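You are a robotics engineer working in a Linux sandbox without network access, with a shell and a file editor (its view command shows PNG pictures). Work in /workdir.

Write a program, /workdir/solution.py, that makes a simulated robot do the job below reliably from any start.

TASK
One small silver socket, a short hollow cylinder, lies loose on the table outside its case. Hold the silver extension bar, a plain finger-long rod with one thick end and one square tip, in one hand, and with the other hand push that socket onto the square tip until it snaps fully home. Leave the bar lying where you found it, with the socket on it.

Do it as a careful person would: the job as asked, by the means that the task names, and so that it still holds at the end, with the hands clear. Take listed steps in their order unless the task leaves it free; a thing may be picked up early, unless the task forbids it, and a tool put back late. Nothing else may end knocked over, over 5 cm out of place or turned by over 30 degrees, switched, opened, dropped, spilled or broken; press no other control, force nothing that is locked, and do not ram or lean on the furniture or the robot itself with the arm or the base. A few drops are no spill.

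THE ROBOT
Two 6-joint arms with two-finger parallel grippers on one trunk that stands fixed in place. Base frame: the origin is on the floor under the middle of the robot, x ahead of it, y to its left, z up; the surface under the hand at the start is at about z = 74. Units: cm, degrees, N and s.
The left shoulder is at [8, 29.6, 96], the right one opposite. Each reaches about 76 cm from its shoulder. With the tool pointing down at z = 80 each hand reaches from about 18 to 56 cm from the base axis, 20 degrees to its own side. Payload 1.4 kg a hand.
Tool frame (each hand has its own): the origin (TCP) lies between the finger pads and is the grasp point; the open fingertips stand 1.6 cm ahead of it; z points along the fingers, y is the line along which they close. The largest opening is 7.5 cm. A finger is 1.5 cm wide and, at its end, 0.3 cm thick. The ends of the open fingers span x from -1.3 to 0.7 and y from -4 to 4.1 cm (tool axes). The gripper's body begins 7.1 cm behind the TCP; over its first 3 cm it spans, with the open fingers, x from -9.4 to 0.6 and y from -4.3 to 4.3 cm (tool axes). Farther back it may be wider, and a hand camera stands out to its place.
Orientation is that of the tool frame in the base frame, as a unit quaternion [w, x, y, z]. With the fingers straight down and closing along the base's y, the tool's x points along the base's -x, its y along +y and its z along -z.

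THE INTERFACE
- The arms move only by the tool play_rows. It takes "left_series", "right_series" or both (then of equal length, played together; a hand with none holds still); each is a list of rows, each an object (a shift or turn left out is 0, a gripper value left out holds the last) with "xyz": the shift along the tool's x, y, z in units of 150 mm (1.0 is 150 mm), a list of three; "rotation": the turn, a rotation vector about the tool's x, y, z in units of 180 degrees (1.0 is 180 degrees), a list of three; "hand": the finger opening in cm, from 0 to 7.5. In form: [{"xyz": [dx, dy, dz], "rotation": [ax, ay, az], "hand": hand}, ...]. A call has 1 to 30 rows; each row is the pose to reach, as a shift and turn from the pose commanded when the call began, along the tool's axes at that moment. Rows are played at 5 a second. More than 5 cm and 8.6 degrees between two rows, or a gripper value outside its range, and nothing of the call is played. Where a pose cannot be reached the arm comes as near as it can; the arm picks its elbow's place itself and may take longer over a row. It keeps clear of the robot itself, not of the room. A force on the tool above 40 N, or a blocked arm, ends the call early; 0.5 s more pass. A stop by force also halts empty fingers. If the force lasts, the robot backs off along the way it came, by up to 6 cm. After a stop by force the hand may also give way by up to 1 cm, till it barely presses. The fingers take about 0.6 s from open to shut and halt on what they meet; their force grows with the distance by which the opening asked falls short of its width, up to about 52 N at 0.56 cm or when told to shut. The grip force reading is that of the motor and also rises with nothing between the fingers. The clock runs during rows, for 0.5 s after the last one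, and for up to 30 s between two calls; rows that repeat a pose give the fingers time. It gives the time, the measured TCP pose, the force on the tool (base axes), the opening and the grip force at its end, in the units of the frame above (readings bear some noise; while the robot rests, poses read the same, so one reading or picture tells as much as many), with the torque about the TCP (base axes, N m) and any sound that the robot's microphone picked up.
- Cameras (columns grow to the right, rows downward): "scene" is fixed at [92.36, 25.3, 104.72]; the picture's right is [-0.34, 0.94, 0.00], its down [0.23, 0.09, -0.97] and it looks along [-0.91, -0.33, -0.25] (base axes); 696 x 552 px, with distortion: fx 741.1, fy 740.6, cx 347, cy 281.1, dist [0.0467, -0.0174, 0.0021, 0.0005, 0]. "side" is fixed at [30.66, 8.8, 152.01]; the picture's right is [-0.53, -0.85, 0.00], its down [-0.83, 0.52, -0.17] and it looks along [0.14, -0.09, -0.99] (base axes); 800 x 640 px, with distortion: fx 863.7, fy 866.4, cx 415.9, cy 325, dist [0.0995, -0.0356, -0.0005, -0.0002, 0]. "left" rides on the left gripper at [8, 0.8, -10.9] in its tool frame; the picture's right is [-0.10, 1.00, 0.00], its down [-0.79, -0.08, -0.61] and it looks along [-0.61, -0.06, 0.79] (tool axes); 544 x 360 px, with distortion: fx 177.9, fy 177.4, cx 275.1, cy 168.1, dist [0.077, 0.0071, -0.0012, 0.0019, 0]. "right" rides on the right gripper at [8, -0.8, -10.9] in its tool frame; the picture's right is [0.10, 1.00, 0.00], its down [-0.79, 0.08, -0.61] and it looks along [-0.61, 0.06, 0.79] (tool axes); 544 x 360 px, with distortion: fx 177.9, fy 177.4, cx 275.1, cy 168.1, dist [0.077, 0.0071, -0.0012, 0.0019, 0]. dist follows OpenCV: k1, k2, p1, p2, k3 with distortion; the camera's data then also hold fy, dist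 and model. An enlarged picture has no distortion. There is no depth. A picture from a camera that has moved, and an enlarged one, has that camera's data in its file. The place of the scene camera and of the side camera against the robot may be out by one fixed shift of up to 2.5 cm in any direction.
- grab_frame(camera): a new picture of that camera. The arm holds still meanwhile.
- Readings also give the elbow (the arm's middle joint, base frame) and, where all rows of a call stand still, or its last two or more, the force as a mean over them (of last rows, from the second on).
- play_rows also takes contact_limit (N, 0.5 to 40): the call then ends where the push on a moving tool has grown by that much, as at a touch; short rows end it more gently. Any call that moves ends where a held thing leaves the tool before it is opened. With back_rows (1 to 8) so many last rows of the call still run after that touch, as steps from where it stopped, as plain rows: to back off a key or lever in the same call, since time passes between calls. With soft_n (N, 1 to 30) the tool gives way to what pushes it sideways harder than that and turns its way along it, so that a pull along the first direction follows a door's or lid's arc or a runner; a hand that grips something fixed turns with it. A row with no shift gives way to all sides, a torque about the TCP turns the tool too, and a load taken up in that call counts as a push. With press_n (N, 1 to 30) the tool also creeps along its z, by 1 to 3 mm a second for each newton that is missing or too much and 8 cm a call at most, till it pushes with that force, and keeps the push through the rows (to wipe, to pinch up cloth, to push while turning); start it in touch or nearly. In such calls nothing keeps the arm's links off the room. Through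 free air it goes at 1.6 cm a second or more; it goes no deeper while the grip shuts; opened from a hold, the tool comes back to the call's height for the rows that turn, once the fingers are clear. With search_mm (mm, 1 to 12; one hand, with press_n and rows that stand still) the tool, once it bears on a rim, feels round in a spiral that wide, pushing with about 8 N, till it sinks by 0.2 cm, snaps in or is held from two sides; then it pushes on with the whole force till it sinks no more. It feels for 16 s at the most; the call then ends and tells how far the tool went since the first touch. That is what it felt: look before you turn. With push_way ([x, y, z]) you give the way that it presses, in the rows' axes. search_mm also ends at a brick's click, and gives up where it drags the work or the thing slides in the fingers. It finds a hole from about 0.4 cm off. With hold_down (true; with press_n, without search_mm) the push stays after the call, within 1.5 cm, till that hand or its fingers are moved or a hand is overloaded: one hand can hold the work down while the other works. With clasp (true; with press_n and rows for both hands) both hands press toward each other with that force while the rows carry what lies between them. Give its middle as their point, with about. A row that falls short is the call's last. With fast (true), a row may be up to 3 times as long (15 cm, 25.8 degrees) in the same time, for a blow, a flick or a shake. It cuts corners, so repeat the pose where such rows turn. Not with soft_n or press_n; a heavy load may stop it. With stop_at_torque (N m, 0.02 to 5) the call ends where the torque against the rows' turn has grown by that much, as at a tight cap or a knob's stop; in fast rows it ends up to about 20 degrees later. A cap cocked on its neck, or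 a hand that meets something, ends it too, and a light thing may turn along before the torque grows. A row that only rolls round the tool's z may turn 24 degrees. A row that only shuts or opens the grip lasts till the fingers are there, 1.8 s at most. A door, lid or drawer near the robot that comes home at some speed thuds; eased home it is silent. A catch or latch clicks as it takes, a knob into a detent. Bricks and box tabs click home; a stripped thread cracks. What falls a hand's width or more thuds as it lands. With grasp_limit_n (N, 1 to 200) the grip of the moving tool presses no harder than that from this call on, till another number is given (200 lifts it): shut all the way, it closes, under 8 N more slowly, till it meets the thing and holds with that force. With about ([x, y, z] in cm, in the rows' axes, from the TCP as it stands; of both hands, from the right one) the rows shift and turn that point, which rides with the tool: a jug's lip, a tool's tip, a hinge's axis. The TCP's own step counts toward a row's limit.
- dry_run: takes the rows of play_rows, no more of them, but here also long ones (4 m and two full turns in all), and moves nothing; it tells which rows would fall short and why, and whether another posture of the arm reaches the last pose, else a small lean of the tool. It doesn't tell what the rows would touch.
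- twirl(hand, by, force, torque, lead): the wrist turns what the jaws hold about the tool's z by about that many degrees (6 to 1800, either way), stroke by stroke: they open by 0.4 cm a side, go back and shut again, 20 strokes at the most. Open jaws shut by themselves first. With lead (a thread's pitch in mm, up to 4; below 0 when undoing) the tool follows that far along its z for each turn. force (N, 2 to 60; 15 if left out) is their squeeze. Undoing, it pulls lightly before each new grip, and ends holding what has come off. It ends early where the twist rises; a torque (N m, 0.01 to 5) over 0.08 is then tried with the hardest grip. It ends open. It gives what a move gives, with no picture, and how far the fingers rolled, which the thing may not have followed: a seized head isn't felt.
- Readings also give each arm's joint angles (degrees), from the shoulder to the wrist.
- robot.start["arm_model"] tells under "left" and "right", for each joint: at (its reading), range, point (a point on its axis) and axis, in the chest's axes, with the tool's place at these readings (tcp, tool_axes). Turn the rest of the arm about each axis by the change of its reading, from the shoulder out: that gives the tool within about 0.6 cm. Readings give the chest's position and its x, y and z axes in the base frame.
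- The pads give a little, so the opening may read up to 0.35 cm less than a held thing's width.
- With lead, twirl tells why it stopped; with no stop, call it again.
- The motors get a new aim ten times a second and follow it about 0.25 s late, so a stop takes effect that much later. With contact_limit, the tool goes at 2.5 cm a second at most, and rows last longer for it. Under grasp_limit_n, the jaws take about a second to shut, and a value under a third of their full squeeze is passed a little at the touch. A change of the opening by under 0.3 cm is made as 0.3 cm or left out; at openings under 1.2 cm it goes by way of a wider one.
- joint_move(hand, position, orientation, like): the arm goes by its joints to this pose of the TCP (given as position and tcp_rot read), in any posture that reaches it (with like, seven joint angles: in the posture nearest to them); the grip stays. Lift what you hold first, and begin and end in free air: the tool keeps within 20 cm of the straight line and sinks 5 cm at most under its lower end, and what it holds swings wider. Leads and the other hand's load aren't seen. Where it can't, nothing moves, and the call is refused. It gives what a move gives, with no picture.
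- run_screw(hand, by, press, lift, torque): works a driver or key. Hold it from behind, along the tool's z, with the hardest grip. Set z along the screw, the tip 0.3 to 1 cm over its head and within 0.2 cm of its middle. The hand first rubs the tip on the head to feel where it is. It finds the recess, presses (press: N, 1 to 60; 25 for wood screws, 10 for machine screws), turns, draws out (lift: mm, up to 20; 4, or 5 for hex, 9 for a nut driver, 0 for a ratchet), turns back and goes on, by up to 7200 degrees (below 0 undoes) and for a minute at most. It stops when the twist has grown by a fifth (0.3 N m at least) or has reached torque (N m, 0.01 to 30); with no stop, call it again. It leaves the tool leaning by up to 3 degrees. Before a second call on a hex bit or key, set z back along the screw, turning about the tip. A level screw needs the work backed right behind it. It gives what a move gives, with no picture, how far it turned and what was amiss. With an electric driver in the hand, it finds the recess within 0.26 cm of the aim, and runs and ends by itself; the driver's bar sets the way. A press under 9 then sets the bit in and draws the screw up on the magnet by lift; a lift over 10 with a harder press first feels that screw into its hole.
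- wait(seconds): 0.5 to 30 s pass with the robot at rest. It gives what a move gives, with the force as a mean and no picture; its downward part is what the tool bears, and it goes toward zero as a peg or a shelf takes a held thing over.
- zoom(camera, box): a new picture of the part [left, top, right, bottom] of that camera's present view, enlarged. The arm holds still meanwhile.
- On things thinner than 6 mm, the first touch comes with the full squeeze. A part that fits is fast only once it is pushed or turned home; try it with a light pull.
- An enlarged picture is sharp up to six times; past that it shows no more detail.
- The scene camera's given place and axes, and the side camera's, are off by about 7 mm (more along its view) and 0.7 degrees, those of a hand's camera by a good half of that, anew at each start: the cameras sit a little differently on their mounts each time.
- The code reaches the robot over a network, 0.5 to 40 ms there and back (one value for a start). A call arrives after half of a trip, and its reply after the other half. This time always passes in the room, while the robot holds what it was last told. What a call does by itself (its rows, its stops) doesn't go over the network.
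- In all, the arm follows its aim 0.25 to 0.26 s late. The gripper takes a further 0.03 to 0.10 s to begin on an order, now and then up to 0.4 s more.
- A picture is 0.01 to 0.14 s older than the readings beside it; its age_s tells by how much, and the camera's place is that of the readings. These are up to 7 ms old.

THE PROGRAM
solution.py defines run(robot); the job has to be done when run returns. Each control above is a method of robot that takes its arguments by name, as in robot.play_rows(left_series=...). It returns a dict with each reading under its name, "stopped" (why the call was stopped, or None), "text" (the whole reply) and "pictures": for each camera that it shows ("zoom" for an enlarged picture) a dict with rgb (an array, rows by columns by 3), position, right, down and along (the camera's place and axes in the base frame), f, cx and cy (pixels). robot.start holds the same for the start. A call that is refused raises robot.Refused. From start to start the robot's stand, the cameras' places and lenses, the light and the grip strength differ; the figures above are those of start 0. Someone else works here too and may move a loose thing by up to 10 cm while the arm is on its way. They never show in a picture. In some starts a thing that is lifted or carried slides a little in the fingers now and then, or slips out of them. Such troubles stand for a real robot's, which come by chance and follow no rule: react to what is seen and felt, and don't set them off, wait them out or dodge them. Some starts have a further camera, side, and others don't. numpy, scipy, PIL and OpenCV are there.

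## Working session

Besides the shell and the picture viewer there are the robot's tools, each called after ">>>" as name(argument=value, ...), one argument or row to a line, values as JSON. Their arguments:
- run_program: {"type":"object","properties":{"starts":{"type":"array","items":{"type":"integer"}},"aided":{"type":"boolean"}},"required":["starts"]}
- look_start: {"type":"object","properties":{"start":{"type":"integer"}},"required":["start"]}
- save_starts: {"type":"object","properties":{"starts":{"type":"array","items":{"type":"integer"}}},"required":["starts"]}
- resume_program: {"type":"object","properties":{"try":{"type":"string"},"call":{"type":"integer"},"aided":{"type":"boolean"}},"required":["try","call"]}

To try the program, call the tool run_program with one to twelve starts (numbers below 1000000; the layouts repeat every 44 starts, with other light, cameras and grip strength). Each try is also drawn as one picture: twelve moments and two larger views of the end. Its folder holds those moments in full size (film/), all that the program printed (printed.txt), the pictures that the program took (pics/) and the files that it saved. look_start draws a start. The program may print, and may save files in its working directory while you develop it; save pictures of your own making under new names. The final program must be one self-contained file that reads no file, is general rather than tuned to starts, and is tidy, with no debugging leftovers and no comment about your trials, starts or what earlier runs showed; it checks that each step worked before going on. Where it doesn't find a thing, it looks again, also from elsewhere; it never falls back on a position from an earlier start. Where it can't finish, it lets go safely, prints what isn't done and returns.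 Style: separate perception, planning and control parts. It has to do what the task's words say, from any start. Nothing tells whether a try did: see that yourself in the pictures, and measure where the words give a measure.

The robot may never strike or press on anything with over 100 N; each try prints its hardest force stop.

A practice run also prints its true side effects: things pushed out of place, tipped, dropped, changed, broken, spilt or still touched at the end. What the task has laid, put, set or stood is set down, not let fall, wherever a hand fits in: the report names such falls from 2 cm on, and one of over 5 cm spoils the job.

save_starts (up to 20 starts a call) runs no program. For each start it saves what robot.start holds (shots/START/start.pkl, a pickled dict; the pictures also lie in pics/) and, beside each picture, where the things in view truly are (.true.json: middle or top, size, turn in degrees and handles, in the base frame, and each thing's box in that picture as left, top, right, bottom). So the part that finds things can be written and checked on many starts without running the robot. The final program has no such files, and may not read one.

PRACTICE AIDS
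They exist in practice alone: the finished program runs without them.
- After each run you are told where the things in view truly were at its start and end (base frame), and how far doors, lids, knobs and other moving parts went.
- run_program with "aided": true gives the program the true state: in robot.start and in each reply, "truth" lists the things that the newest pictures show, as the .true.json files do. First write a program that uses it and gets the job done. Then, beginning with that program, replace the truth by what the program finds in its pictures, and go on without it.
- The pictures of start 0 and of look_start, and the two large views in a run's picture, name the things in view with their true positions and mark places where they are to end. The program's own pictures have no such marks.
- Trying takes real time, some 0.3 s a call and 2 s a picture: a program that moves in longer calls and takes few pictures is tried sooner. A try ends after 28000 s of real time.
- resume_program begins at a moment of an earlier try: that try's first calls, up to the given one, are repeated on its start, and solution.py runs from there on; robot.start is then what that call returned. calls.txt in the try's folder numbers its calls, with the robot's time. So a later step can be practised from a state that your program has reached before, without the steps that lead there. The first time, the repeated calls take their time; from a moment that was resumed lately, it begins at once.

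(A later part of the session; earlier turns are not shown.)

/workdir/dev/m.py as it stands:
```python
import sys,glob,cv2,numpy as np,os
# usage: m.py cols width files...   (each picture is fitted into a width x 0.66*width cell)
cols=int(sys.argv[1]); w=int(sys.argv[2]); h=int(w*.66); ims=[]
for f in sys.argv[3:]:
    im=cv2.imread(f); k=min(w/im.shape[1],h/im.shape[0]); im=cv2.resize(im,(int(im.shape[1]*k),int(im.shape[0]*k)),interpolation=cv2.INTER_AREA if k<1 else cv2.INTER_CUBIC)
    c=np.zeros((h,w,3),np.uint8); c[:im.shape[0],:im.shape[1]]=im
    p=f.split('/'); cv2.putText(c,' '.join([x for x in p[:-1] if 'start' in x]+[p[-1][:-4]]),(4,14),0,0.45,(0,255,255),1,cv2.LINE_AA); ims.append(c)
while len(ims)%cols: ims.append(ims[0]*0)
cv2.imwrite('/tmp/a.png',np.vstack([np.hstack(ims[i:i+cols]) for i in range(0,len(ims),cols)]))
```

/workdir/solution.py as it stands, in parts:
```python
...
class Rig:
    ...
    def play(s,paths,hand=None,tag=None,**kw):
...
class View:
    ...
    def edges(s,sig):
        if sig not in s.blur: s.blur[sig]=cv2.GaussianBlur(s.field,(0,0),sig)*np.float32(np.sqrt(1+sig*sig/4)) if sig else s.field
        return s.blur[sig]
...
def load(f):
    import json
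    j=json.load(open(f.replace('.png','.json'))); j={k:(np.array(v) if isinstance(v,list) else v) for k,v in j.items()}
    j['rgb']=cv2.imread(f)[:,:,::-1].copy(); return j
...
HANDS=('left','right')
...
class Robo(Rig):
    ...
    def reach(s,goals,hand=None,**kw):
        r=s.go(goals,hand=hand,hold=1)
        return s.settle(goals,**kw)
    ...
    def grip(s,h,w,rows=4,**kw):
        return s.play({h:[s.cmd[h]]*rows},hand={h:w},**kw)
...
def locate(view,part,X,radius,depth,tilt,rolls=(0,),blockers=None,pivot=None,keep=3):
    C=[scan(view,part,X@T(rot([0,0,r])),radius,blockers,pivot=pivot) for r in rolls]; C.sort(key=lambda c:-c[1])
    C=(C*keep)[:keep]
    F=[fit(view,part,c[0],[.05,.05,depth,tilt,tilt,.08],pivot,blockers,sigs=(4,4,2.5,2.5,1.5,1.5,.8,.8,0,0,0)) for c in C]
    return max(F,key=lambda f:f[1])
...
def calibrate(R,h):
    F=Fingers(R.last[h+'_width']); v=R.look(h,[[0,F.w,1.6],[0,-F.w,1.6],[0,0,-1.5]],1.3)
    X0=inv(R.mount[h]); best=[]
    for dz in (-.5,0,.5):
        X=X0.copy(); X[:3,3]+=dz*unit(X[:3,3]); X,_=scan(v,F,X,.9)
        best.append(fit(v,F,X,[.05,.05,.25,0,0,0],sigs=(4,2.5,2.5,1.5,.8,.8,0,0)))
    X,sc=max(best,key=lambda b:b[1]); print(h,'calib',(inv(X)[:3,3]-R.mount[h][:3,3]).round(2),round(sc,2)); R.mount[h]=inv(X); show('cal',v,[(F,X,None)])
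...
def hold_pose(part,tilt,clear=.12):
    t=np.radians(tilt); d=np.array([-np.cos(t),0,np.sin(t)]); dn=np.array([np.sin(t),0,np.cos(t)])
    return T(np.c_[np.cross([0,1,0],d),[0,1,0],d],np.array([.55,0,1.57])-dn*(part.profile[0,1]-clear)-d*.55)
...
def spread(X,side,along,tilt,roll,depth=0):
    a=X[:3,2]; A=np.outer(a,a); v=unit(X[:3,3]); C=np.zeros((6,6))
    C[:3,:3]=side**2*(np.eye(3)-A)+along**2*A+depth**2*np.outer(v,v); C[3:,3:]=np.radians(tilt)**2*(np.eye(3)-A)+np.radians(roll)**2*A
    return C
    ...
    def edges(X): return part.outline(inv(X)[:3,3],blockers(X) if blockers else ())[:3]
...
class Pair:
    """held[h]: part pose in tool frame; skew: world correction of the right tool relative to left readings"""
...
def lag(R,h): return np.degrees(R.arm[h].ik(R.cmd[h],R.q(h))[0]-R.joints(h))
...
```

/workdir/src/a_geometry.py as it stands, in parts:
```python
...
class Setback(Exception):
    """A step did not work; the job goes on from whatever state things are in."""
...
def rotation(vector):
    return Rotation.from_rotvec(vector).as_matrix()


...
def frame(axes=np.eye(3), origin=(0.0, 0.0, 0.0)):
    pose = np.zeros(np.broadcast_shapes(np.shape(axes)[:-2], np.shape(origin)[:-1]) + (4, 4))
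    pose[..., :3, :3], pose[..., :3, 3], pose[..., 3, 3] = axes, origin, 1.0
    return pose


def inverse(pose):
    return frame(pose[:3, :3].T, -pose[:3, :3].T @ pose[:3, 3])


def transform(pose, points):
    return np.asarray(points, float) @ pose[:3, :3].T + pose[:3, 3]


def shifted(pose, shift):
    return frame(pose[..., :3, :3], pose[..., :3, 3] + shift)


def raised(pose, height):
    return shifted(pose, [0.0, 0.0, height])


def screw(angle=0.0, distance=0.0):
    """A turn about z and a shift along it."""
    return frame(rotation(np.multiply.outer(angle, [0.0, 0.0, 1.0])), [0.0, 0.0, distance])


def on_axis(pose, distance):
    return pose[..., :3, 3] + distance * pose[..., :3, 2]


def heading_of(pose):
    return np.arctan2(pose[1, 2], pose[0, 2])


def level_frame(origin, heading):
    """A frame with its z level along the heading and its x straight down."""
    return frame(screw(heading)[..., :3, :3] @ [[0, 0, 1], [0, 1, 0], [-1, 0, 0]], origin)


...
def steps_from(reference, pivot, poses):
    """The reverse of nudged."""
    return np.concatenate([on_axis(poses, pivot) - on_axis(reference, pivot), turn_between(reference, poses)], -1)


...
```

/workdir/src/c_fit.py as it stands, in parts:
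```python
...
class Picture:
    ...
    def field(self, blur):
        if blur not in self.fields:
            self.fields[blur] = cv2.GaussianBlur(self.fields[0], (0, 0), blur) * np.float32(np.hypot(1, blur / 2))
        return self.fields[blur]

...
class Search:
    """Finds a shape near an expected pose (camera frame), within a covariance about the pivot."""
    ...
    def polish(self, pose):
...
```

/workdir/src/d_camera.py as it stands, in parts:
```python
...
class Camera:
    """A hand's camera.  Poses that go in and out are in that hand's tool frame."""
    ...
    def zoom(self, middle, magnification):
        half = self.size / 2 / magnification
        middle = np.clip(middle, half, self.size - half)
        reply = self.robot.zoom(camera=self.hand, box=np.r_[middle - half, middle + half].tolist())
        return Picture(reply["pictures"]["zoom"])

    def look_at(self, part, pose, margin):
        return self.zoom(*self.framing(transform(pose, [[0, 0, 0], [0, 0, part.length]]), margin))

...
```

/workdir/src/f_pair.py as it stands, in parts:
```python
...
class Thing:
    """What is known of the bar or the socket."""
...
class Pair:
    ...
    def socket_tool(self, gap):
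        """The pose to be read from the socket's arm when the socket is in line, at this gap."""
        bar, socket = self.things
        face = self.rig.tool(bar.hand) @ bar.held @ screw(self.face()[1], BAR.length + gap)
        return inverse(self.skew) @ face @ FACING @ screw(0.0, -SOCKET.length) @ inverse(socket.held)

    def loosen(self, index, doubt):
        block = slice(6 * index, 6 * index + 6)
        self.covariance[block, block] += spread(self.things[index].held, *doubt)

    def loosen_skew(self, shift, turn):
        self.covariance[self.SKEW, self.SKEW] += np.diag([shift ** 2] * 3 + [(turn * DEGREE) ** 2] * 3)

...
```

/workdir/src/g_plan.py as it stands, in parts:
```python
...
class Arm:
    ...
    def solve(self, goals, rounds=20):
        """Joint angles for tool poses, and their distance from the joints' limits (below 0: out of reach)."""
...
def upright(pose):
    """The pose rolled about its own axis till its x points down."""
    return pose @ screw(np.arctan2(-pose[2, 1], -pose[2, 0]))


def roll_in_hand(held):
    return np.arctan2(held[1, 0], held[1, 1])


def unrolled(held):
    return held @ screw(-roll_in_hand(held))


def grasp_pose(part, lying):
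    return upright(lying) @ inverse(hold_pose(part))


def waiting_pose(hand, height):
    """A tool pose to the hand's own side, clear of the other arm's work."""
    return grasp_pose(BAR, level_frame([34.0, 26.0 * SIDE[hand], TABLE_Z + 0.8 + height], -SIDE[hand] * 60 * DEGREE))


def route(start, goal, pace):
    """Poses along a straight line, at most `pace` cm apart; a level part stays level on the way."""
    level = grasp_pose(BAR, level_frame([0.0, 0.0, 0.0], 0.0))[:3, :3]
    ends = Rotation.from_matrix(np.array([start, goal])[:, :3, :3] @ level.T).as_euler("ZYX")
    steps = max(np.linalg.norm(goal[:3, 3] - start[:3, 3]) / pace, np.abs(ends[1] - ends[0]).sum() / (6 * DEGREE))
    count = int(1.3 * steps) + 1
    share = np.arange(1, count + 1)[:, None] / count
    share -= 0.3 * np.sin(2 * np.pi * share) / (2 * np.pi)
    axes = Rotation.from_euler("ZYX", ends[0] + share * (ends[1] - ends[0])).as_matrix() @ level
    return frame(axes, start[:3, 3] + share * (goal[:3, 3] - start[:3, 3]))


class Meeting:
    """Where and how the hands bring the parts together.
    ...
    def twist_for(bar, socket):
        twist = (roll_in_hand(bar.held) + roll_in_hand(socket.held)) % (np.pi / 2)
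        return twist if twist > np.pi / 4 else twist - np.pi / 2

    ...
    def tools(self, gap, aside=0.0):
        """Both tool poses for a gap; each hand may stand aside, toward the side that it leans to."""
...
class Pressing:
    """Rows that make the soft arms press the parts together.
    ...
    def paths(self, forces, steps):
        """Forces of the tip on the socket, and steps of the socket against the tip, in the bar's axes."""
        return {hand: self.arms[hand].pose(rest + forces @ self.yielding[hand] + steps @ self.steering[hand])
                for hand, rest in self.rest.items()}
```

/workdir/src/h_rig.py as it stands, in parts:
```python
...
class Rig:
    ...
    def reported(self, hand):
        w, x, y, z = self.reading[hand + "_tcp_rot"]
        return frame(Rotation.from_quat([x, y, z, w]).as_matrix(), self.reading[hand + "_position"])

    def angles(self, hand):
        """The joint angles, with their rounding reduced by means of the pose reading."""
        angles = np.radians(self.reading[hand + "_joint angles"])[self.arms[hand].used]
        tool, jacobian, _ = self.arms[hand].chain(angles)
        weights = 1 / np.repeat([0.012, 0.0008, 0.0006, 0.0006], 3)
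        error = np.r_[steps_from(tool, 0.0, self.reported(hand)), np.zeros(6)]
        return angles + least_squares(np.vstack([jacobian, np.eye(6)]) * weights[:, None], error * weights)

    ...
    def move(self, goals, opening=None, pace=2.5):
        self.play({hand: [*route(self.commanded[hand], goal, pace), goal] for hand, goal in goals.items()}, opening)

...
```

```bash
cd /workdir && cat > src/e_search.py <<'E'
# ======================================================================================
# Perception: a part somewhere on the table
# ======================================================================================

def lying_at(part, middle, heading):
    """The pose of a part that lies on the table with its middle over this point."""
    return level_frame([middle[0], middle[1], TABLE_Z + part.radius], heading) @ screw(0.0, -part.length / 2)


def reversed_pose(part, pose):
    """The pose of the part in the same place, end for end."""
    return pose @ screw(0.0, part.length) @ FACING


def spot(picture, eye, part, count=4):
    """The likeliest poses of a part on the table, in a wide picture from a camera at the pose `eye`."""
    view, cell = inverse(eye), 6.0
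    busy = cv2.GaussianBlur(np.hypot(*picture.field(0)[..., :2].transpose(2, 0, 1)), (0, 0), 4)
    busy = busy > np.median(busy) + 0.12
    offsets = np.c_[np.mgrid[0:cell:0.25, 0:cell:0.25].reshape(2, -1).T - cell / 2, np.zeros(int(4 * cell) ** 2)]
    headings = np.arange(0, 2 * np.pi, min(0.26, 0.9 / part.length))
    found = []
    for middle in np.mgrid[24:70:cell, -42:43:cell].reshape(2, -1).T:
        points = transform(view, np.r_[middle, TABLE_Z + part.radius] + offsets)
        pixels = np.round(picture.pixels(points)).astype(int)
        shown = (points[:, 2] > 0) & (pixels >= 0).all(1) & (pixels < busy.shape[::-1]).all(1)
        shown[shown] = busy[pixels[shown, 1], pixels[shown, 0]]
        if not shown.any():
            continue
        trials = []
        for heading in headings:
            pose = lying_at(part, middle, heading)
            poses = view @ shifted(pose, offsets[shown])
            scores = picture.scores(part.edges(transform(inverse(pose), eye[:3, 3])), poses, 1.5)
            trials.append((scores.max(), poses[scores.argmax()]))
        found.append(max(trials, key=lambda trial: trial[0]))
    fits = []
    for _, pose in sorted(found, key=lambda trial: -trial[0])[:3 * count]:
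        search = Search(picture, part, pose, spread(pose, 0.2, 0.3, 5.0, 15.0, 1.5), part.length / 2)
        fits.append(search.polish(pose))
    poses = []
    for fit in sorted(fits, key=lambda fit: -fit.score):
        if all(np.linalg.norm(on_axis(eye @ fit.pose - pose, part.length / 2)) > part.length / 2 for pose in poses):
            poses.append(eye @ fit.pose)
    return poses[:count]


def on_table(part, pose, eye):
    """The pose moved along the line of sight till the part lies level on the table."""
    ray = on_axis(pose, part.length / 2) - eye[:3, 3]
    return lying_at(part, eye[:3, 3] + ray * (TABLE_Z + part.radius - eye[2, 3]) / ray[2], heading_of(pose))
E
cat > src/i_job.py <<'E'
# ======================================================================================
# Control: the job
# ======================================================================================

class Job:
    LOOKOUTS = ((49.0, 0.0), (38.0, 0.0), (50.0, 16.0), (50.0, -16.0), (56.0, 0.0))
    DESCENT = ((3.5, 4.0, 0.15), (1.2, 3.4, 0.15), (0.3, 3.0, 0.08), (0.0, 3.0, 0.08))  # height, opening, tolerance
    HOVER = 9.0
    PRELOAD = 2.0

    def __init__(self, robot):
        self.rig = Rig(robot)
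        self.cameras = {hand: Camera(robot, hand, self.rig.reported(hand)) for hand in HANDS}
        self.bar, self.socket = Thing(BAR, "left"), Thing(SOCKET, "right")
        self.home = None

    # ---------------------------------------------------------------- finding

    def stand_by(self, thing):
        height = CARRY_HEIGHT if thing.held is not None else 14.0
        self.rig.move({thing.hand: waiting_pose(thing.hand, height)})

    def sight(self, hand, part, poses, margin, doubt, rolls=(0.0,)):
        """Looks at a part near some poses in one place; gives the best fit, in the base frame."""
        camera, tool = self.cameras[hand], self.rig.tool(hand)
        picture = camera.look_at(part, inverse(tool) @ poses[0], margin)
        fits = [camera.locate(picture, part, inverse(tool) @ pose, self.rig.opening(hand), doubt, rolls) for pose in poses]
        fit = max(fits, key=lambda fit: fit.score)
        return fit._replace(pose=tool @ fit.pose)

    def candidates(self, hand, part):
        """Poses at which the part may lie, as seen from one lookout after another."""
        camera = self.cameras[hand]
        for x, y in self.LOOKOUTS:
            self.rig.move({hand: frame(rotation([0.0, 175 * DEGREE, 0.0]), [x - 4.0, y, TABLE_Z + 28.0])}, 7.5, 3.5)
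            if not camera.calibrated:
                camera.calibrate(self.rig.opening(hand))
            eye = self.rig.tool(hand) @ camera.mount
            for rough in spot(camera.zoom([camera.matrix[0, 2], 0.0], 2.5), eye, part):
                fit = self.sight(hand, part, [rough, reversed_pose(part, rough)], 2.0, (0.25, 0.4, 6.0, 10.0, 1.5),
                                 part.rolls()[::2])
                if fit.score > SEEN:
                    yield on_table(part, fit.pose, eye)
                    break

    def find(self, thing):
        """Brings the open hand over the part, and gives the part's pose as seen from there."""
        part, hand = thing.part, thing.hand
        for lying in self.candidates(hand, part):
            self.rig.move({hand: raised(grasp_pose(part, lying), self.HOVER)}, 7.5)
            fit = self.sight(hand, part, [lying, reversed_pose(part, lying)], 3.5, (1.3, 1.3, 4.0, 8.0), part.rolls())
            if fit.score > SEEN:
                return fit.pose
        raise Setback(f"the {part.name} was not found")

    # ---------------------------------------------------------------- taking and laying down

    def take(self, thing):
        part, hand = thing.part, thing.hand
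        lying = self.find(thing)
        for step, (height, opening, tolerance) in enumerate(self.DESCENT):
            self.rig.reach(hand, raised(grasp_pose(part, lying), height), tolerance, opening)
            doubt, rolls = ((0.5, 0.5, 3.0, 8.0), part.rolls()) if step == 0 else ((0.2, 0.2, 1.5, 4.0), (0.0,))
            fit = self.sight(hand, part, [lying], 1.8, doubt, rolls)
            if fit.score < SEEN:
                raise Setback(f"the {part.name} is no longer where it was")
            lying = fit.pose
        self.rig.grip(hand, 0.0, 6)
        thing.held, thing.place = inverse(self.rig.tool(hand)) @ lying, lying
        thing.held = hold_pose(part) @ screw(roll_in_hand(thing.held))
        if thing is self.bar and self.home is None:
            self.home = lying
        self.rig.move({hand: raised(self.rig.commanded[hand], CARRY_HEIGHT)}, pace=1.2)
        self.check_hold(thing)

    def check_hold(self, thing):
        part, hand = thing.part, thing.hand
        tool = self.rig.tool(hand)
        fit = self.sight(hand, part, [tool @ thing.held], 1.5, (0.25, 0.4, 4.0, 8.0), np.array([-15, 0, 15]) * DEGREE)
        if fit.score < SEEN or abs(self.rig.opening(hand) - 2 * part.radius) > 0.35:
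            raise Setback(f"the {part.name} is not in the fingers")
        thing.held = inverse(tool) @ fit.pose

    def lay_down(self, thing, lying):
        hand = thing.hand
        goal = upright(lying) @ inverse(unrolled(thing.held))
        self.rig.move({hand: raised(goal, CARRY_HEIGHT)})
        self.rig.reach(hand, raised(goal, 0.8), 0.15)
        self.rig.move({hand: raised(self.rig.commanded[hand], -1.3)}, pace=0.3)
        thing.held, thing.place = None, lying
        for opening in (1.9, 2.4, 3.2):
            self.rig.grip(hand, opening, 3)
        self.rig.move({hand: raised(self.rig.commanded[hand], self.HOVER)}, pace=1.2)

    # ---------------------------------------------------------------- joining

    def line_up(self):
        """Brings the socket's square hole in front of the tip, and gives the filter that tracks both."""
        rig, bar, socket = self.rig, self.bar, self.socket
        pair, square_rolls = Pair(rig, self.cameras, bar, socket), np.arange(3) * SOCKET.period
        for _ in range(3):
            meeting = Meeting(rig.arms, bar, socket)
            for hand, tool in reversed(meeting.tools(16.0, 4.5).items()):
                rig.move({hand: tool})
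            rig.move(meeting.tools(4.5, 4.5))
            if not pair.look(square_rolls):
                raise Setback("the parts are not seen from the other hand")
            pair.loosen_skew(0.3, 1.0)
            if abs(Meeting.twist_for(bar, socket) - meeting.twist) < 6 * DEGREE:
                break
            rig.move(meeting.tools(16.0, 4.5))
            pair.loosen_skew(0.7, 2.0)
        rig.move(meeting.tools(5.0))
        for gap, tolerance in ((3.5, 0.3), (1.5, 0.2), (0.6, 0.1)):
            rig.reach(socket.hand, pair.socket_tool(gap), tolerance, point=on_axis(socket.held, SOCKET.length))
            if not pair.look():
                raise Setback("the parts were lost from sight")
        return pair

    def engage(self, pair):
        """Presses lightly and wiggles till the tip drops into the hole."""
        rig, socket = self.rig, self.socket
        rig.reach(socket.hand, pair.socket_tool(0.25), 0.08, point=on_axis(socket.held, SOCKET.length))
        pressing, aim = Pressing(rig, pair), -pair.misfit()
        rig.play(pressing.paths(np.outer([0, 0, 0, 0.25, 0.5, 0.75, 1, 1], [0, 0, self.PRELOAD]),
                                np.outer([0.3, 0.6, 1, 1, 1, 1, 1, 1], aim)))
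        rim = pair.misfit()[2]
        for _ in range(8):
            angle, radius = np.arange(60) * np.pi / 6, np.r_[0.4, 0.8, np.linspace(1.1, 0.45, 55), 0.3, 0.15, 0.0]
            forces = np.c_[radius * np.cos(angle), radius * np.sin(angle), np.full(60, self.PRELOAD)]
            rig.play(pressing.paths(forces, aim))
            if not pair.look():
                raise Setback("the parts were lost from sight")
            misfit = pair.misfit()
            if misfit[2] < rim - 0.1 and np.linalg.norm(misfit[:2]) < 0.1:
                return pressing, aim
            aim -= misfit * [1, 1, 0, 1, 1, 1]
        raise Setback("the tip did not find the hole")

    def press_home(self, pair, pressing, aim):
        for force in (24.0, 30.0):
            ramp = np.r_[np.linspace(4.0, force, 12), [force] * 4, np.linspace(force, self.PRELOAD, 9), [self.PRELOAD] * 2]
            self.rig.play(pressing.paths(np.outer(ramp, [0, 0, 1]), aim))
            self.rig.play(pressing.paths(np.outer([0.0, -1.5, -3.0, -3.0, -1.5, 0.0, 0.0], [0, 0, 1]), aim))
            pair.loosen(0, (0.05, 0.2, 1.0, 2.0))
            pair.loosen(1, (0.05, 0.2, 1.0, 2.0))
            pair.loosen_skew(0.25, 0.5)
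            if pair.look() and pair.misfit()[2] < SEATED_GAP + 0.25:
                return
        raise Setback("the socket did not snap home")

    def let_go_of_socket(self):
        rig, hand = self.rig, self.socket.hand
        rig.move({each: rig.arms[each].pose(rig.angles(each) + rig.lag[each].mean(0)) for each in HANDS}, pace=0.5)
        away = (rig.tool(hand) @ self.socket.held)[:3, 2]
        self.socket.held, self.bar.part = None, FITTED_BAR
        rig.grip(hand, 4.0, 5)
        rig.move({hand: shifted(rig.commanded[hand], -7.0 * away + [0.0, 0.0, 2.0])}, pace=1.5)
        self.stand_by(self.socket)

    def carry_out(self):
        self.stand_by(self.socket)
        self.take(self.bar)
        self.stand_by(self.bar)
        self.take(self.socket)
        pair = self.line_up()
        self.press_home(pair, *self.engage(pair))
        self.let_go_of_socket()
        self.check_hold(self.bar)
        self.lay_down(self.bar, self.home)
        self.sight(self.bar.hand, FITTED_BAR, [self.home], 2.5, (0.8, 0.8, 4.0, 8.0), FITTED_BAR.rolls())


def run(robot):
    try:
        Job(robot).carry_out()
    except Setback as setback:
        print("Not done:", setback)
E
cat > dev/hooks.py <<'E'


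# ---- development hooks
import pickle, time, sys, builtins
np.set_printoptions(precision=2, suppress=True, linewidth=200)
LOG = []
def log(*a):
    LOG.append(' '.join(str(x) for x in a)); open('log.txt', 'a').write(LOG[-1] + '\n')
class Proxy:
    def __init__(s, robot, calls=0):
        s._r = robot; s.calls = calls; s.start = robot.start; s.Refused = robot.Refused; s.truth = {}; s.clock = 0; s.trace = []
    def __getattr__(s, name):
        f = getattr(s._r, name)
        def call(**kw):
            r = f(**kw); s.calls += 1; s.clock = r.get('clock', s.clock)
            for t in r.get('truth') or []:
                if t['name'] in ('extension bar', '10 mm socket'): s.truth[t['name']] = t
            ex = [l for l in r['text'].split('\n') if l and not l.startswith(('left_', 'right_', 'clock', 'chest', 'right joints allow', 'left joints allow'))]
            if name != 'zoom':
                s.trace.append((s.calls, {k: v for k, v in r.items() if k not in ('pictures', 'truth', 'text')}))
                if ex or r['stopped']: log(f'#{s.calls} t={s.clock}', r['stopped'], [e[:200] for e in ex])
            return r
        return call
PX = [None]
_fit_shape = fit_shape
NP = [0]
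def fit_shape(picture, shape, expected, covariance, pivot=0.0, hides=None, rolls=(0.0,)):
    t = time.process_time(); fit, roll = _fit_shape(picture, shape, expected, covariance, pivot, hides, rolls)
    if not hasattr(picture, 'fits'): picture.fits = []; picture.call = PX[0].calls if PX[0] else 0
    picture.fits.append((shape, fit, hides))
    im = cv2.resize(cv2.cvtColor(picture.rgb, cv2.COLOR_RGB2BGR), None, fx=1.5, fy=1.5, interpolation=cv2.INTER_CUBIC)
    best = {}
    for sh, f, h in picture.fits:
        k = getattr(sh, 'name', 'fingers')
        if k not in best or f.score > best[k][1].score: best[k] = (sh, f, h)
    for i, (sh, f, h) in enumerate(best.values()):
        e = Search(picture, sh, f.pose, np.eye(6), 0, h).edges(f.pose)
        for p in picture.pixels(transform(f.pose, e.points)):
            if np.abs(p).max() < 5000: cv2.circle(im, tuple(int(v) for v in ((p + .5) * 1.5 - .5) * 4), 4, (0, 255, 0) if i == 0 else (0, 0, 255), -1, cv2.LINE_AA, 2)
    cv2.putText(im, ' '.join(f'{f.score:.2f}' for _, f, _ in picture.fits), (5, 530), 0, .9, (255, 0, 255), 2)
    cv2.imwrite(f'o{picture.call:03d}.jpg', im)
    d = steps_from(expected @ screw(roll), pivot, fit.pose)
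    log(f'  fit #{picture.call} {getattr(shape, "name", "fingers")} {fit.score:.2f} roll {np.degrees(roll):.0f} d {d[:3]} {np.degrees(d[3:]).round(1)} cpu {time.process_time() - t:.1f}')
    return fit, roll
_spot = spot
def spot(picture, eye, part, *a, **k):
    t = time.process_time(); poses = _spot(picture, eye, part, *a, **k)
    pickle.dump((picture.rgb, picture.focal, picture.centre, eye, part.name), open(f'survey{PX[0].calls:03d}.pkl', 'wb'))
    log(f'  spot #{PX[0].calls} {part.name}', [(on_axis(p, part.length / 2).round(1).tolist(), round(np.degrees(heading_of(p)))) for p in poses], f'cpu {time.process_time() - t:.1f}')
    return poses
def brief(pair):
    m = pair.misfit(); return f'{m[:3]} {np.degrees(m[3:]).round(1)}'
_look = Pair.look
def look(self, *a, **k):
    before = brief(self); ok = _look(self, *a, **k); log(f' look #{PX[0].calls} {ok} {before} -> {brief(self)}'); return ok
Pair.look = look
class Pick(pickle.Pickler):
    def persistent_id(s, o):
        if isinstance(o, Proxy): return 'robot'
        for n in ('BAR', 'SOCKET', 'FITTED_BAR'):
            if o is globals()[n]: return n
        if isinstance(o, type) and globals().get(o.__name__) is o: return o.__name__
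class Unpick(pickle.Unpickler):
    def persistent_load(s, n): return PX[0] if n == 'robot' else globals()[n]
def checkpoint(name, *state):
    try: Pick(open(f'state_{PX[0].calls}_{name}.pkl', 'wb')).dump(state)
    except Exception as e: log('no checkpoint', repr(e))
def traced(cls, name):
    f = getattr(cls, name)
    def g(self, *a, **k):
        log(f'{name} #{PX[0].calls} t={PX[0].clock}', [x.part.name for x in a if isinstance(x, Thing)]); checkpoint(name, self, *a)
        return f(self, *a, **k)
    setattr(cls, name, g)
for _n in ('take', 'line_up', 'engage', 'press_home', 'let_go_of_socket', 'lay_down', 'take_stock'):
    if hasattr(Job, _n): traced(Job, _n)
_run = run
def run(robot):
    PX[0] = Proxy(robot)
    try: _run(PX[0])
    finally:
        pickle.dump(PX[0].trace, open('trace.pkl', 'wb')); log('end', PX[0].calls, PX[0].clock, 'cpu', round(time.process_time()))
E
cat > dev/build.sh <<'E'
#!/bin/bash
# usage: build.sh [extra dev files]  -> solution.py
cd /workdir
python3 - "$@" <<'P'
import sys,glob
parts=[open(f).read().strip('\n') for f in sorted(glob.glob('src/*.py'))]
text='\n\n\n'.join(parts)+'\n'
open('dev/full.py','w').write(text)
for f in sys.argv[1:]: text+=open('dev/'+f).read()
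open('solution.py','w').write(text)
compile(text,'solution.py','exec')
P
E
chmod +x dev/build.sh; dev/build.sh hooks.py; cat > dev/t3.py <<'E'
import sys,pickle,time; sys.path.insert(0,'/workdir/dev')
from full import *
np.set_printoptions(precision=2,suppress=True,linewidth=200)
st=pickle.load(open('/workdir/shots/0/start.pkl','rb'))
class Rb: start=st
rig=Rig(Rb)
for h in HANDS:
    print(np.degrees(rig.angles(h)), rig.tool(h)[:3,3])
    for name,G in (('wait',waiting_pose(h,4)),('wait14',waiting_pose(h,14)),*[(str((x,y)),frame(rotation([0.0, 175 * DEGREE, 0.0]), [x - 4.0, y, TABLE_Z + 28.0])) for x,y in Job.LOOKOUTS]):
        q,m=rig.arms[h].solve(G); print(h,name,np.degrees(q),round(m,1))
    for p in ((48,1),(53,6),(45,-5),(58,-10),(38,0)):
        print(h,p,[int(rig.arms[h].solve(raised(grasp_pose(SOCKET,lying_at(SOCKET,p,a*DEGREE)),z))[1]) for z in (0,) for a in range(-180,180,15)])
print(hold_pose(BAR)); print(rotation([0.0, 175 * DEGREE, 0.0]))
b,s=Thing(BAR,'left'),Thing(SOCKET,'right')
for rb in (0,20,44,50,80):
    b.held=hold_pose(BAR)@screw(rb*DEGREE); s.held=hold_pose(SOCKET)
    t=time.time(); M=Meeting(rig.arms,b,s); print(rb,np.degrees(M.twist),M.axis[:3,3],np.degrees(heading_of(M.axis)),[round(rig.arms[h].solve(G)[1]) for g,a in ((16,4.5),(4.5,4.5),(0,0)) for h,G in M.tools(g,a).items()],time.time()-t)
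    T=M.tools(0); print((inverse(T['left']@b.held)@T['right']@s.held@FACING)[:3].ravel())
E
python3 dev/t3.py
```

```text
[12.19 26.62 84.9  68.3  90.33 12.2 ] [39.63 21.87 92.13]
left wait [ -0.55   9.89 141.96  11.06  62.53 -56.33] 33.0
left wait14 [ -0.55  -4.67 129.53  38.06  62.53 -56.33] 45.5
left (49.0, 0.0) [35.53 62.34  2.   88.   92.85 35.57] -32.7
left (38.0, 0.0) [44.1  43.72 32.07 88.   93.48 44.01] -34.5
left (50.0, 16.0) [18.03 45.47 28.24 88.   91.52 18.03] -54.6
left (50.0, -16.0) [46.89 67.68  2.   88.   93.69 47.18] -57.8
left (56.0, 0.0) [31.51 65.42  2.   88.   92.7  31.36] -40.3
left (48, 1) [-62, -38, -29, -4, 24, 41, 56, 65, 69, 71, 71, 70, 68, 61, 47, 31, 10, -25, -29, -53, -77, -101, -111, -87]
left (53, 6) [-74, -51, -29, -17, -1, 27, 45, 59, 65, 67, 68, 67, 66, 63, 51, 35, 12, -6, -22, -42, -65, -92, -114, -99]
left (45, -5) [-51, -29, -17, 1, 28, 46, 60, 66, 68, 68, 68, 67, 64, 52, 36, 15, -5, -22, -41, -64, -89, -114, -99, -78]
left (58, -10) [-92, -75, -65, -60, -49, -38, -28, -13, -6, -11, -11, -6, -13, -28, -38, -49, -60, -65, -75, -92, -109, -125, -125, -109]
left (38, 0) [-48, -26, 0, 16, 34, 51, 62, 62, 58, 57, 58, 61, 64, 56, 38, 20, 3, -20, -44, -64, -95, -119, -101, -70]
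[24.09 25.89 85.99 67.81 89.6  24.03] [ 36.8  -14.13  92.14]
right wait [ -0.54   9.93 141.92  11.07  62.52 -56.35] 33.1
right wait14 [ -0.54  -4.63 129.49  38.06  62.52 -56.35] 45.5
right (49.0, 0.0) [35.54 62.35  2.   88.   92.85 35.55] -32.7
right (38.0, 0.0) [44.11 43.75 32.   88.   93.48 43.99] -34.6
right (50.0, 16.0) [46.9  67.7   2.   88.   93.69 47.16] -57.8
right (50.0, -16.0) [18.04 45.11 28.95 88.   91.52 18.02] -54.8
right (56.0, 0.0) [31.52 65.42  2.   88.   92.7  31.34] -40.4
right (48, 1) [-60, -84, -108, -105, -80, -55, -33, -18, -2, 25, 43, 57, 65, 68, 69, 69, 67, 65, 56, 40, 21, -5, -19, -36]
right (53, 6) [-66, -89, -113, -113, -89, -66, -46, -33, -31, -16, -11, 21, 45, 52, 54, 54, 52, 45, 21, -11, -17, -30, -33, -46]
right (45, -5) [-64, -87, -113, -96, -73, -51, -25, 0, 16, 33, 51, 62, 69, 66, 64, 65, 68, 64, 57, 39, 22, 5, -18, -46]
right (58, -10) [-87, -111, -106, -83, -59, -37, -23, -1, 10, 32, 49, 58, 61, 62, 62, 60, 57, 46, 27, 8, -4, -24, -41, -64]
right (38, 0) [-48, -70, -101, -119, -95, -64, -44, -19, 4, 20, 38, 56, 64, 61, 58, 57, 58, 62, 62, 51, 34, 16, 0, -26]
[[ 0.53 -0.   -0.85  0.64]
 [ 0.    1.   -0.    0.  ]
 [ 0.85  0.    0.53  0.68]
 [ 0.    0.    0.    1.  ]]
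[[-1.    0.    0.09]
 [ 0.    1.    0.  ]
 [-0.09  0.   -1.  ]]
0 -90.0 [36.06 -8.72 78.8 ] -114.94115143815917 [24, 23, 26, 27, 38, 37] 0.1401066780090332
[-0.  1.  0. -0. -1. -0. -0.  0.  0.  0.  1. 10.]
20 -70.0 [36.19 -2.45 78.8 ] -108.58405718364205 [29, 26, 30, 28, 41, 38] 0.13919472694396973
[ 0.  1. -0. -0. -1.  0. -0. -0.  0. -0.  1. 10.]
44 -46.00000000000001 [35.99 -2.38 78.8 ] -102.83889721608774 [34, 37, 36, 39, 48, 47] 0.13901352882385254
[ 0.  1.  0.  0. -1. -0. -0. -0. -0.  0.  1. 10.]
50 50.00000000000001 [37.59  0.62 78.8 ] -74.57881684909974 [36, 36, 39, 39, 46, 51] 0.13888788223266602
[ 1.  0. -0.  0. -0.  1. -0. -0. -0.  0.  1. 10.]
80 80.0 [38.21  3.42 78.8 ] -67.594761695119 [26, 26, 30, 29, 40, 41] 0.13979220390319824
[ 1. -0. -0.  0.  0.  1.  0.  0.  0.  0.  1. 10.]
```

```bash
cd /workdir && cat > dev/t4.py <<'E'
import sys,pickle,time; sys.path.insert(0,'/workdir/dev')
from full import *
np.set_printoptions(precision=1,suppress=True,linewidth=200)
st=pickle.load(open('/workdir/shots/0/start.pkl','rb'))
class Rb: start=st
rig=Rig(Rb); cam=Camera(Rb,'left',rig.reported('left'))
for pitch in (5,10,15,20,25):
  for x in (32,36,40):
    out=[]
    for z in (94,97,100,103):
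        G=frame(rotation([0,(180-pitch)*DEGREE,0]),[x,0,z]); q,m=rig.arms['left'].solve(G); e=(G@cam.mount)[:3,3]
        out.append(f'z{z} m{m:4.0f} [{e[0]+(e[2]-75)*np.tan((pitch-4)*DEGREE):.0f},{e[0]+(e[2]-75)*np.tan((pitch+30)*DEGREE):.0f}]')
    print(pitch,x,out)
E
python3 dev/t4.py; python3 - <<'E'
import pickle,numpy as np
for n in range(0,48,4):
    s=pickle.load(open(f'/workdir/shots/{n}/start.pkl','rb')); print(n,s['left_position'],s['right_position'],s['left_tcp_rot'],s['chest position'],s['chest axes'][0],s['pictures']['left']['f'],s['pictures']['left']['rgb'].shape)
E
```

```text
5 32 ['z94 m  15 [24,44]', 'z97 m   8 [24,46]', 'z100 m   0 [24,48]', 'z103 m -31 [24,50]']
5 36 ['z94 m  11 [28,48]', 'z97 m   3 [28,50]', 'z100 m -23 [28,52]', 'z103 m -39 [28,54]']
5 40 ['z94 m   2 [32,52]', 'z97 m -34 [32,54]', 'z100 m -11 [32,56]', 'z103 m -31 [32,58]']
10 32 ['z94 m  20 [25,46]', 'z97 m  13 [26,49]', 'z100 m   6 [26,51]', 'z103 m  -9 [26,54]']
10 36 ['z94 m  17 [29,50]', 'z97 m   9 [30,53]', 'z100 m   1 [30,55]', 'z103 m -46 [30,58]']
10 40 ['z94 m  11 [33,54]', 'z97 m   2 [34,57]', 'z100 m -39 [34,59]', 'z103 m -17 [34,62]']
15 32 ['z94 m  25 [27,49]', 'z97 m  18 [27,52]', 'z100 m  11 [28,55]', 'z103 m   3 [29,58]']
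15 36 ['z94 m  23 [31,53]', 'z97 m  15 [31,56]', 'z100 m   7 [32,59]', 'z103 m  -6 [33,62]']
15 40 ['z94 m  18 [35,57]', 'z97 m  11 [35,60]', 'z100 m   0 [36,63]', 'z103 m -14 [37,66]']
20 32 ['z94 m  30 [28,52]', 'z97 m  23 [29,56]', 'z100 m  16 [30,60]', 'z103 m   8 [31,63]']
20 36 ['z94 m  28 [32,56]', 'z97 m  21 [33,60]', 'z100 m  14 [34,64]', 'z103 m   5 [35,67]']
20 40 ['z94 m  25 [36,60]', 'z97 m  18 [37,64]', 'z100 m  10 [38,68]', 'z103 m  -6 [39,71]']
25 32 ['z94 m  34 [30,57]', 'z97 m  27 [31,61]', 'z100 m  20 [32,65]', 'z103 m  13 [33,70]']
25 36 ['z94 m  34 [34,61]', 'z97 m  27 [35,65]', 'z100 m  20 [36,69]', 'z103 m  12 [37,74]']
25 40 ['z94 m  32 [38,65]', 'z97 m  25 [39,69]', 'z100 m  17 [40,73]', 'z103 m   8 [41,78]']
0 [39.64, 21.87, 92.13] [36.8, -14.13, 92.14] [0.002, 0.0, 1.0, 0.003] [-0.01, -0.0, 95.99] [1.0, -0.0002, 0.0] 177.9 (360, 544, 3)
4 [31.11, 11.86, 95.16] [26.42, -7.85, 101.92] [0.001, 0.003, 1.0, -0.007] [-0.01, 0.01, 96.01] [1.0, -0.0002, 0.0] 177.9 (360, 544, 3)
8 [30.19, 14.12, 100.85] [31.77, -9.93, 95.33] [-0.003, 0.0, 1.0, -0.003] [-0.01, -0.0, 96.0] [1.0, -0.0002, 0.0] 177.9 (360, 544, 3)
12 [37.03, 13.88, 92.18] [36.16, -15.48, 92.08] [0.004, 0.001, 1.0, 0.002] [-0.01, -0.02, 95.99] [1.0, -0.0002, 0.0] 177.9 (360, 544, 3)
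16 [36.86, 14.44, 92.15] [35.86, -16.35, 92.15] [0.004, 0.0, 1.0, 0.001] [-0.0, 0.01, 95.99] [1.0, -0.0002, 0.0] 177.9 (360, 544, 3)
20 [35.0, 18.52, 95.54] [36.89, -14.03, 92.15] [0.004, 0.0, 1.0, 0.002] [0.0, 0.02, 96.0] [1.0, -0.0002, 0.0] 177.9 (360, 544, 3)
24 [30.68, 13.36, 100.54] [36.35, -15.21, 92.11] [0.003, 0.002, 1.0, 0.0] [0.0, -0.01, 96.01] [1.0, -0.0002, 0.0] 177.9 (360, 544, 3)
28 [30.74, 13.3, 100.75] [25.52, -9.61, 101.42] [0.003, 0.001, 1.0, 0.002] [0.01, 0.0, 95.99] [1.0, 0.0, 0.0] 177.9 (360, 544, 3)
32 [28.96, 16.69, 100.9] [36.94, -13.8, 92.12] [0.001, 0.002, 1.0, 0.002] [0.0, 0.01, 95.99] [1.0, -0.0002, 0.0] 177.9 (360, 544, 3)
36 [30.62, 13.51, 97.69] [31.18, -11.52, 96.6] [0.003, 0.002, 1.0, 0.002] [0.01, -0.0, 96.0] [1.0, -0.0002, 0.0] 177.9 (360, 544, 3)
40 [26.06, 7.98, 98.55] [35.84, -16.28, 92.1] [0.001, 0.002, 1.0, -0.003] [0.01, 0.01, 96.01] [1.0, -0.0002, 0.0] 177.9 (360, 544, 3)
44 [34.72, 18.61, 94.43] [26.15, -7.28, 98.62] [0.0, 0.0, 1.0, -0.004] [-0.01, 0.0, 95.99] [1.0, -0.0002, 0.0] 177.9 (360, 544, 3)
```

```bash
cd /workdir && python3 - <<'E'
s=open('src/i_job.py').read()
s=s.replace('''    LOOKOUTS = ((49.0, 0.0), (38.0, 0.0), (50.0, 16.0), (50.0, -16.0), (56.0, 0.0))
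''','')
s=s.replace('''        for x, y in self.LOOKOUTS:
            self.rig.move({hand: frame(rotation([0.0, 175 * DEGREE, 0.0]), [x - 4.0, y, TABLE_Z + 28.0])}, 7.5, 3.5)''','''        for lookout in lookouts():
            self.rig.move({hand: lookout}, 7.5, 3.5)''')
open('src/i_job.py','w').write(s)
s=open('src/g_plan.py').read()
s=s.replace('''def route(start, goal, pace):''','''def lookouts():
    """Tool poses from which a hand's camera sees the table ahead, near by, to either side and far off."""
    for x, heading, lean in ((36, 0, 20), (30, 0, 10), (33, 35, 20), (33, -35, 20), (40, 0, 25)):
        axes = Rotation.from_euler("ZY", [heading, 180 - lean], degrees=True).as_matrix()
        yield frame(axes, [x, 0.0, TABLE_Z + 24.5])


def route(start, goal, pace):''')
open('src/g_plan.py','w').write(s)
E
dev/build.sh hooks.py; python3 - <<'E'
import sys,pickle; sys.path.insert(0,'/workdir/dev')
from full import *
class Rb: start=pickle.load(open('/workdir/shots/0/start.pkl','rb'))
rig=Rig(Rb)
print([[round(rig.arms[h].solve(G)[1]) for G in lookouts()] for h in HANDS])
E
```

```text
[[18, 11, 4, 27, 21], [18, 11, 27, 4, 21]]
```

>>> run_program(
  starts=[2],
)

```text
start 2: the program crashed; ended at 87 s after 55 calls; force stops 0; side effects: extension bar was pushed out of place; extension bar is still touched; picture: runs/018_start2/film.png
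truly, at the start (base frame, cm): extension bar middle [53.0, -3.8, 74.7], turned 0.0 degrees; 10 mm socket middle [49.7, -10.0, 74.8], turned -90.0 degrees; 2.1 mm hex key middle [59.8, -24.6, 74.4], turned -170.0 degrees; 3 mm hex key middle [61.7, -20.9, 75.7], turned -74.0 degrees; 2.5 mm hex key middle [61.7, -21.5, 75.7], turned -74.0 degrees; 2.2 mm hex key middle [61.6, -22.0, 75.7], turned -74.0 degrees; 2 mm hex key middle [61.7, -22.2, 75.7], turned -74.0 degrees; 1.5 mm hex key middle [61.8, -22.6, 75.7], turned -74.0 degrees; 1.3 mm hex key middle [61.8, -22.9, 75.7], turned -74.0 degrees; 4 mm hex key middle [60.8, -24.0, 74.2], turned 8.0 degrees; hex key holder middle [63.0, -20.3, 74.9], turned -74.0 degrees; 4.5 mm hex key middle [62.7, -21.6, 75.2], turned -74.0 degrees; 5 mm hex key middle [62.8, -20.9, 75.2], turned -74.0 degrees; 6 mm hex key middle [62.8, -20.0, 75.2], turned -74.0 degrees; 3.5 mm hex key middle [62.8, -22.8, 75.2], turned -74.0 degrees; wall switch middle [53.7, -42.1, 75.6], turned -98.0 degrees
truly, at the end (base frame, cm): extension bar middle [35.5, 23.1, 78.9], turned 31.0 degrees; multimeter dial middle [63.6, 26.0, 77.9], turned to -60.0 degrees (shut -60.0, open 60.0); multimeter middle [65.0, 26.0, 75.7], turned -90.0 degrees; nine-volt battery middle [65.0, 40.0, 76.4], turned -76.0 degrees; nine-volt battery middle [66.0, 45.0, 76.4], turned -111.0 degrees; 10 mm socket middle [49.7, -10.0, 74.8], turned -90.0 degrees
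truly, parts that move: multimeter dial turns from -60 (shut) to 60 (open) degrees: -60 at the start, -60 to -60 on the way, -60 at the end; socket case lid turns from 0 (shut) to 165 (open) degrees: -0 at the start, -0 to -0 on the way, -0 at the end

  File "solution.py", line 1139, in run
    try: _run(PX[0])
         ~~~~^^^^^^^
  File "solution.py", line 1058, in run
    Job(robot).carry_out()
    ~~~~~~~~~~~~~~~~~~~~^^
  File "solution.py", line 1047, in carry_out
    self.take(self.socket)
    ~~~~~~~~~^^^^^^^^^^^^^
  File "solution.py", line 1132, in g
    return f(self, *a, **k)
  File "solution.py", line 942, in take
    lying = self.find(thing)
  File "solution.py", line 933, in find
    fit = self.sight(hand, part, [lying, reversed_pose(part, lying)], 3.5, (1.3, 1.3, 4.0, 8.0), part.rolls())
  File "solution.py", line 909, in sight
    fits = [camera.locate(picture, part, inverse(tool) @ pose, self.rig.opening(hand), doubt, rolls) for pose in poses]
            ~~~~~~~~~~~~~^^^^^^^^^^^^^^^^^^^^^^^^^^^^^^^^^^^^^^^^^^^^^^^^^^^^^^^^^^^^^^^^^^^^^^^^^^^
  File "solution.py", line 420, in locate
    fit, _ = fit_shape(picture, part, expected, spread(expected, *doubt), part.length / 2,
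             ~~~~~~~~~^^^^^^^^^^^^^^^^^^^^^^^^^^^^^^^^^^^^^^^^^^^^^^^^^^^^^^^^^^^^^^^^^^^^
                       lambda points, _: fingers.contains(transform(self.mount, points)), rolls)
                       ^^^^^^^^^^^^^^^^^^^^^^^^^^^^^^^^^^^^^^^^^^^^^^^^^^^^^^^^^^^^^^^^^^^^^^^^^
  File "solution.py", line 1088, in fit_shape
    t = time.process_time(); fit, roll = _fit_shape(picture, shape, expected, covariance, pivot, hides, rolls)
                                         ~~~~~~~~~~^^^^^^^^^^^^^^^^^^^^^^^^^^^^^^^^^^^^^^^^^^^^^^^^^^^^^^^^^^^
  File "solution.py", line 366, in fit_shape
    rough += [(search.merit(search.edges(pose), pose[None], 1.5)[0], roll, search, pose) for pose in search.scan()]
                                                                                                     ~~~~~~~~~~~^^
  File "solution.py", line 339, in scan
    grid = np.mgrid[-nx:nx + 1, -ny:ny + 1].reshape(2, -1).T * pitch @ plane
           ~~~~~~~~^^^^^^^^^^^^^^^^^^^^^^^^
    nn = _nx.indices(size, typ)
    res = empty((N,) + dimensions, dtype=dtype)
ValueError: negative dimensions are not allowed
```

```bash
cd /workdir && cat runs/018_start2/log.txt; ls runs/018_start2; python3 dev/m.py 4 480 runs/018_start2/o*.jpg
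```

```text
take #1 t=4.8 ['bar']
  fit #3 fingers 0.57 roll 0 d [-0.1  -0.33  0.26] [0. 0. 0.] cpu 0.1
  spot #4 bar [([51.9, -3.0, 74.0], -96), ([62.9, 21.6, 74.9], 179), ([58.1, -22.1, 74.6], -167), ([59.1, -17.5, 74.2], -169)] cpu 4.3
  fit #5 bar 0.52 roll 0 d [-0.   -0.18  0.55] [2.5 2.5 0.6] cpu 0.3
  fit #5 bar 0.45 roll 30 d [-0.03 -0.48  0.52] [ 1.4  0.1 -0.9] cpu 0.3
  fit #7 bar 0.60 roll 165 d [ 1.61 -0.47  0.84] [ 1.6  0.9 -4. ] cpu 0.9
  fit #7 bar 0.36 roll 30 d [ 1.57  0.24 -0.08] [-0.3  5.8  8.7] cpu 0.8
  fit #11 bar 0.72 roll 0 d [0.12 0.28 0.15] [ 0.  -0.6 -0.9] cpu 0.6
  fit #14 bar 0.71 roll 0 d [ 0.08  0.01 -0.02] [0.1 0.  0.1] cpu 0.1
  fit #23 bar 0.70 roll 0 d [ 0.19 -0.07 -0.19] [-0.   0.2 -0.1] cpu 0.1
  fit #32 bar 0.72 roll 0 d [-0.09  0.05  0.08] [ 0.2 -0.1  0.1] cpu 0.1
  fit #35 bar 0.70 roll 0 d [ 0.   -0.12  0.28] [-0.1 -0.3 -0.7] cpu 0.2
take #36 t=47.7 ['socket']
  fit #38 fingers 0.69 roll 0 d [-0.   -0.02  0.04] [ 0. -0. -0.] cpu 0.1
  spot #39 socket [([51.1, -9.6, 74.7], 88), ([63.9, -12.2, 74.8], 87), ([50.6, 22.2, 75.7], -63), ([64.2, -23.2, 74.5], -47)] cpu 1.1
  fit #40 socket 0.51 roll 0 d [-0.43 -0.74  1.93] [ 0.2 -3.4 -3.7] cpu 0.1
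  fit #40 socket 0.49 roll 30 d [-0.42 -0.64  1.91] [ 0.3 -3.3 -2.7] cpu 0.1
  fit #42 socket 0.17 roll 30 d [ 1.45  0.33 -0.09] [-1.7  2.4 -0. ] cpu 0.4
  fit #42 socket 0.27 roll 0 d [ 1.56 -0.77  1.88] [-2.5  1.8 -1.9] cpu 0.3
  spot #44 socket [([50.1, -10.2, 74.5], -122), ([22.2, 12.6, 74.2], -12), ([48.9, -16.6, 74.7], 15), ([25.0, 7.1, 75.6], -33)] cpu 0.3
  fit #45 socket 0.47 roll 0 d [ 0.33  0.23 -1.11] [-2.9  0.7  5.8] cpu 0.1
  fit #45 socket 0.46 roll 30 d [ 0.35  0.14 -0.98] [-2.6  0.6  5.4] cpu 0.1
#46 t=69.5 None ['right hand out of reach, approached as far as the arm can: row 20 (row 20: joint 4, 6 at its end (1 is at the shoulder); short by 0.4 cm and 3.0 degrees)']
#47 t=70.3 None ['right hand out of reach, approached as far as the arm can: row 1 (row 1: joint 4, 6 at its end (1 is at the shoulder); short by 0.6 cm and 3.0 degrees)']
  fit #48 socket 0.13 roll 15 d [1.08 0.35 0.07] [-4.1 -5.3 -2.5] cpu 0.4
  fit #48 socket 0.14 roll 30 d [1.15 0.02 0.54] [-4.2 -8.1 -0.8] cpu 0.4
  spot #51 socket [([45.1, 24.2, 74.7], 164), ([25.0, 11.0, 73.1], 2), ([50.8, 22.5, 74.9], 67), ([24.7, 8.8, 74.7], -8)] cpu 1.0
  fit #52 socket 0.43 roll 0 d [ 0.16 -0.16 -0.38] [ 0.7 -1.4 -2.9] cpu 0.1
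  fit #52 socket 0.42 roll 0 d [ 0.14 -0.17 -0.3 ] [ 0.7 -1.5 -3.2] cpu 0.1
#53 t=86.5 None ['right hand out of reach, approached as far as the arm can: row 23 (row 23: joint 6 at its end (1 is at the shoulder); short by 0.9 cm and 5.0 degrees)']
#54 t=87.2 None ['right hand out of reach, approached as far as the arm can: row 1 (row 1: joint 6 at its end (1 is at the shoulder); short by 0.5 cm and 3.0 degrees)']
end 55 87.2 cpu 13
calls.txt
film
film.png
log.txt
o003.jpg
o005.jpg
o007.jpg
o011.jpg
o014.jpg
o023.jpg
o032.jpg
o035.jpg
o038.jpg
o040.jpg
o042.jpg
o045.jpg
o048.jpg
o052.jpg
pics
printed.txt
solution.py
state_1_take.pkl
state_36_take.pkl
survey004.pkl
survey039.pkl
survey044.pkl
survey051.pkl
trace.pkl
```

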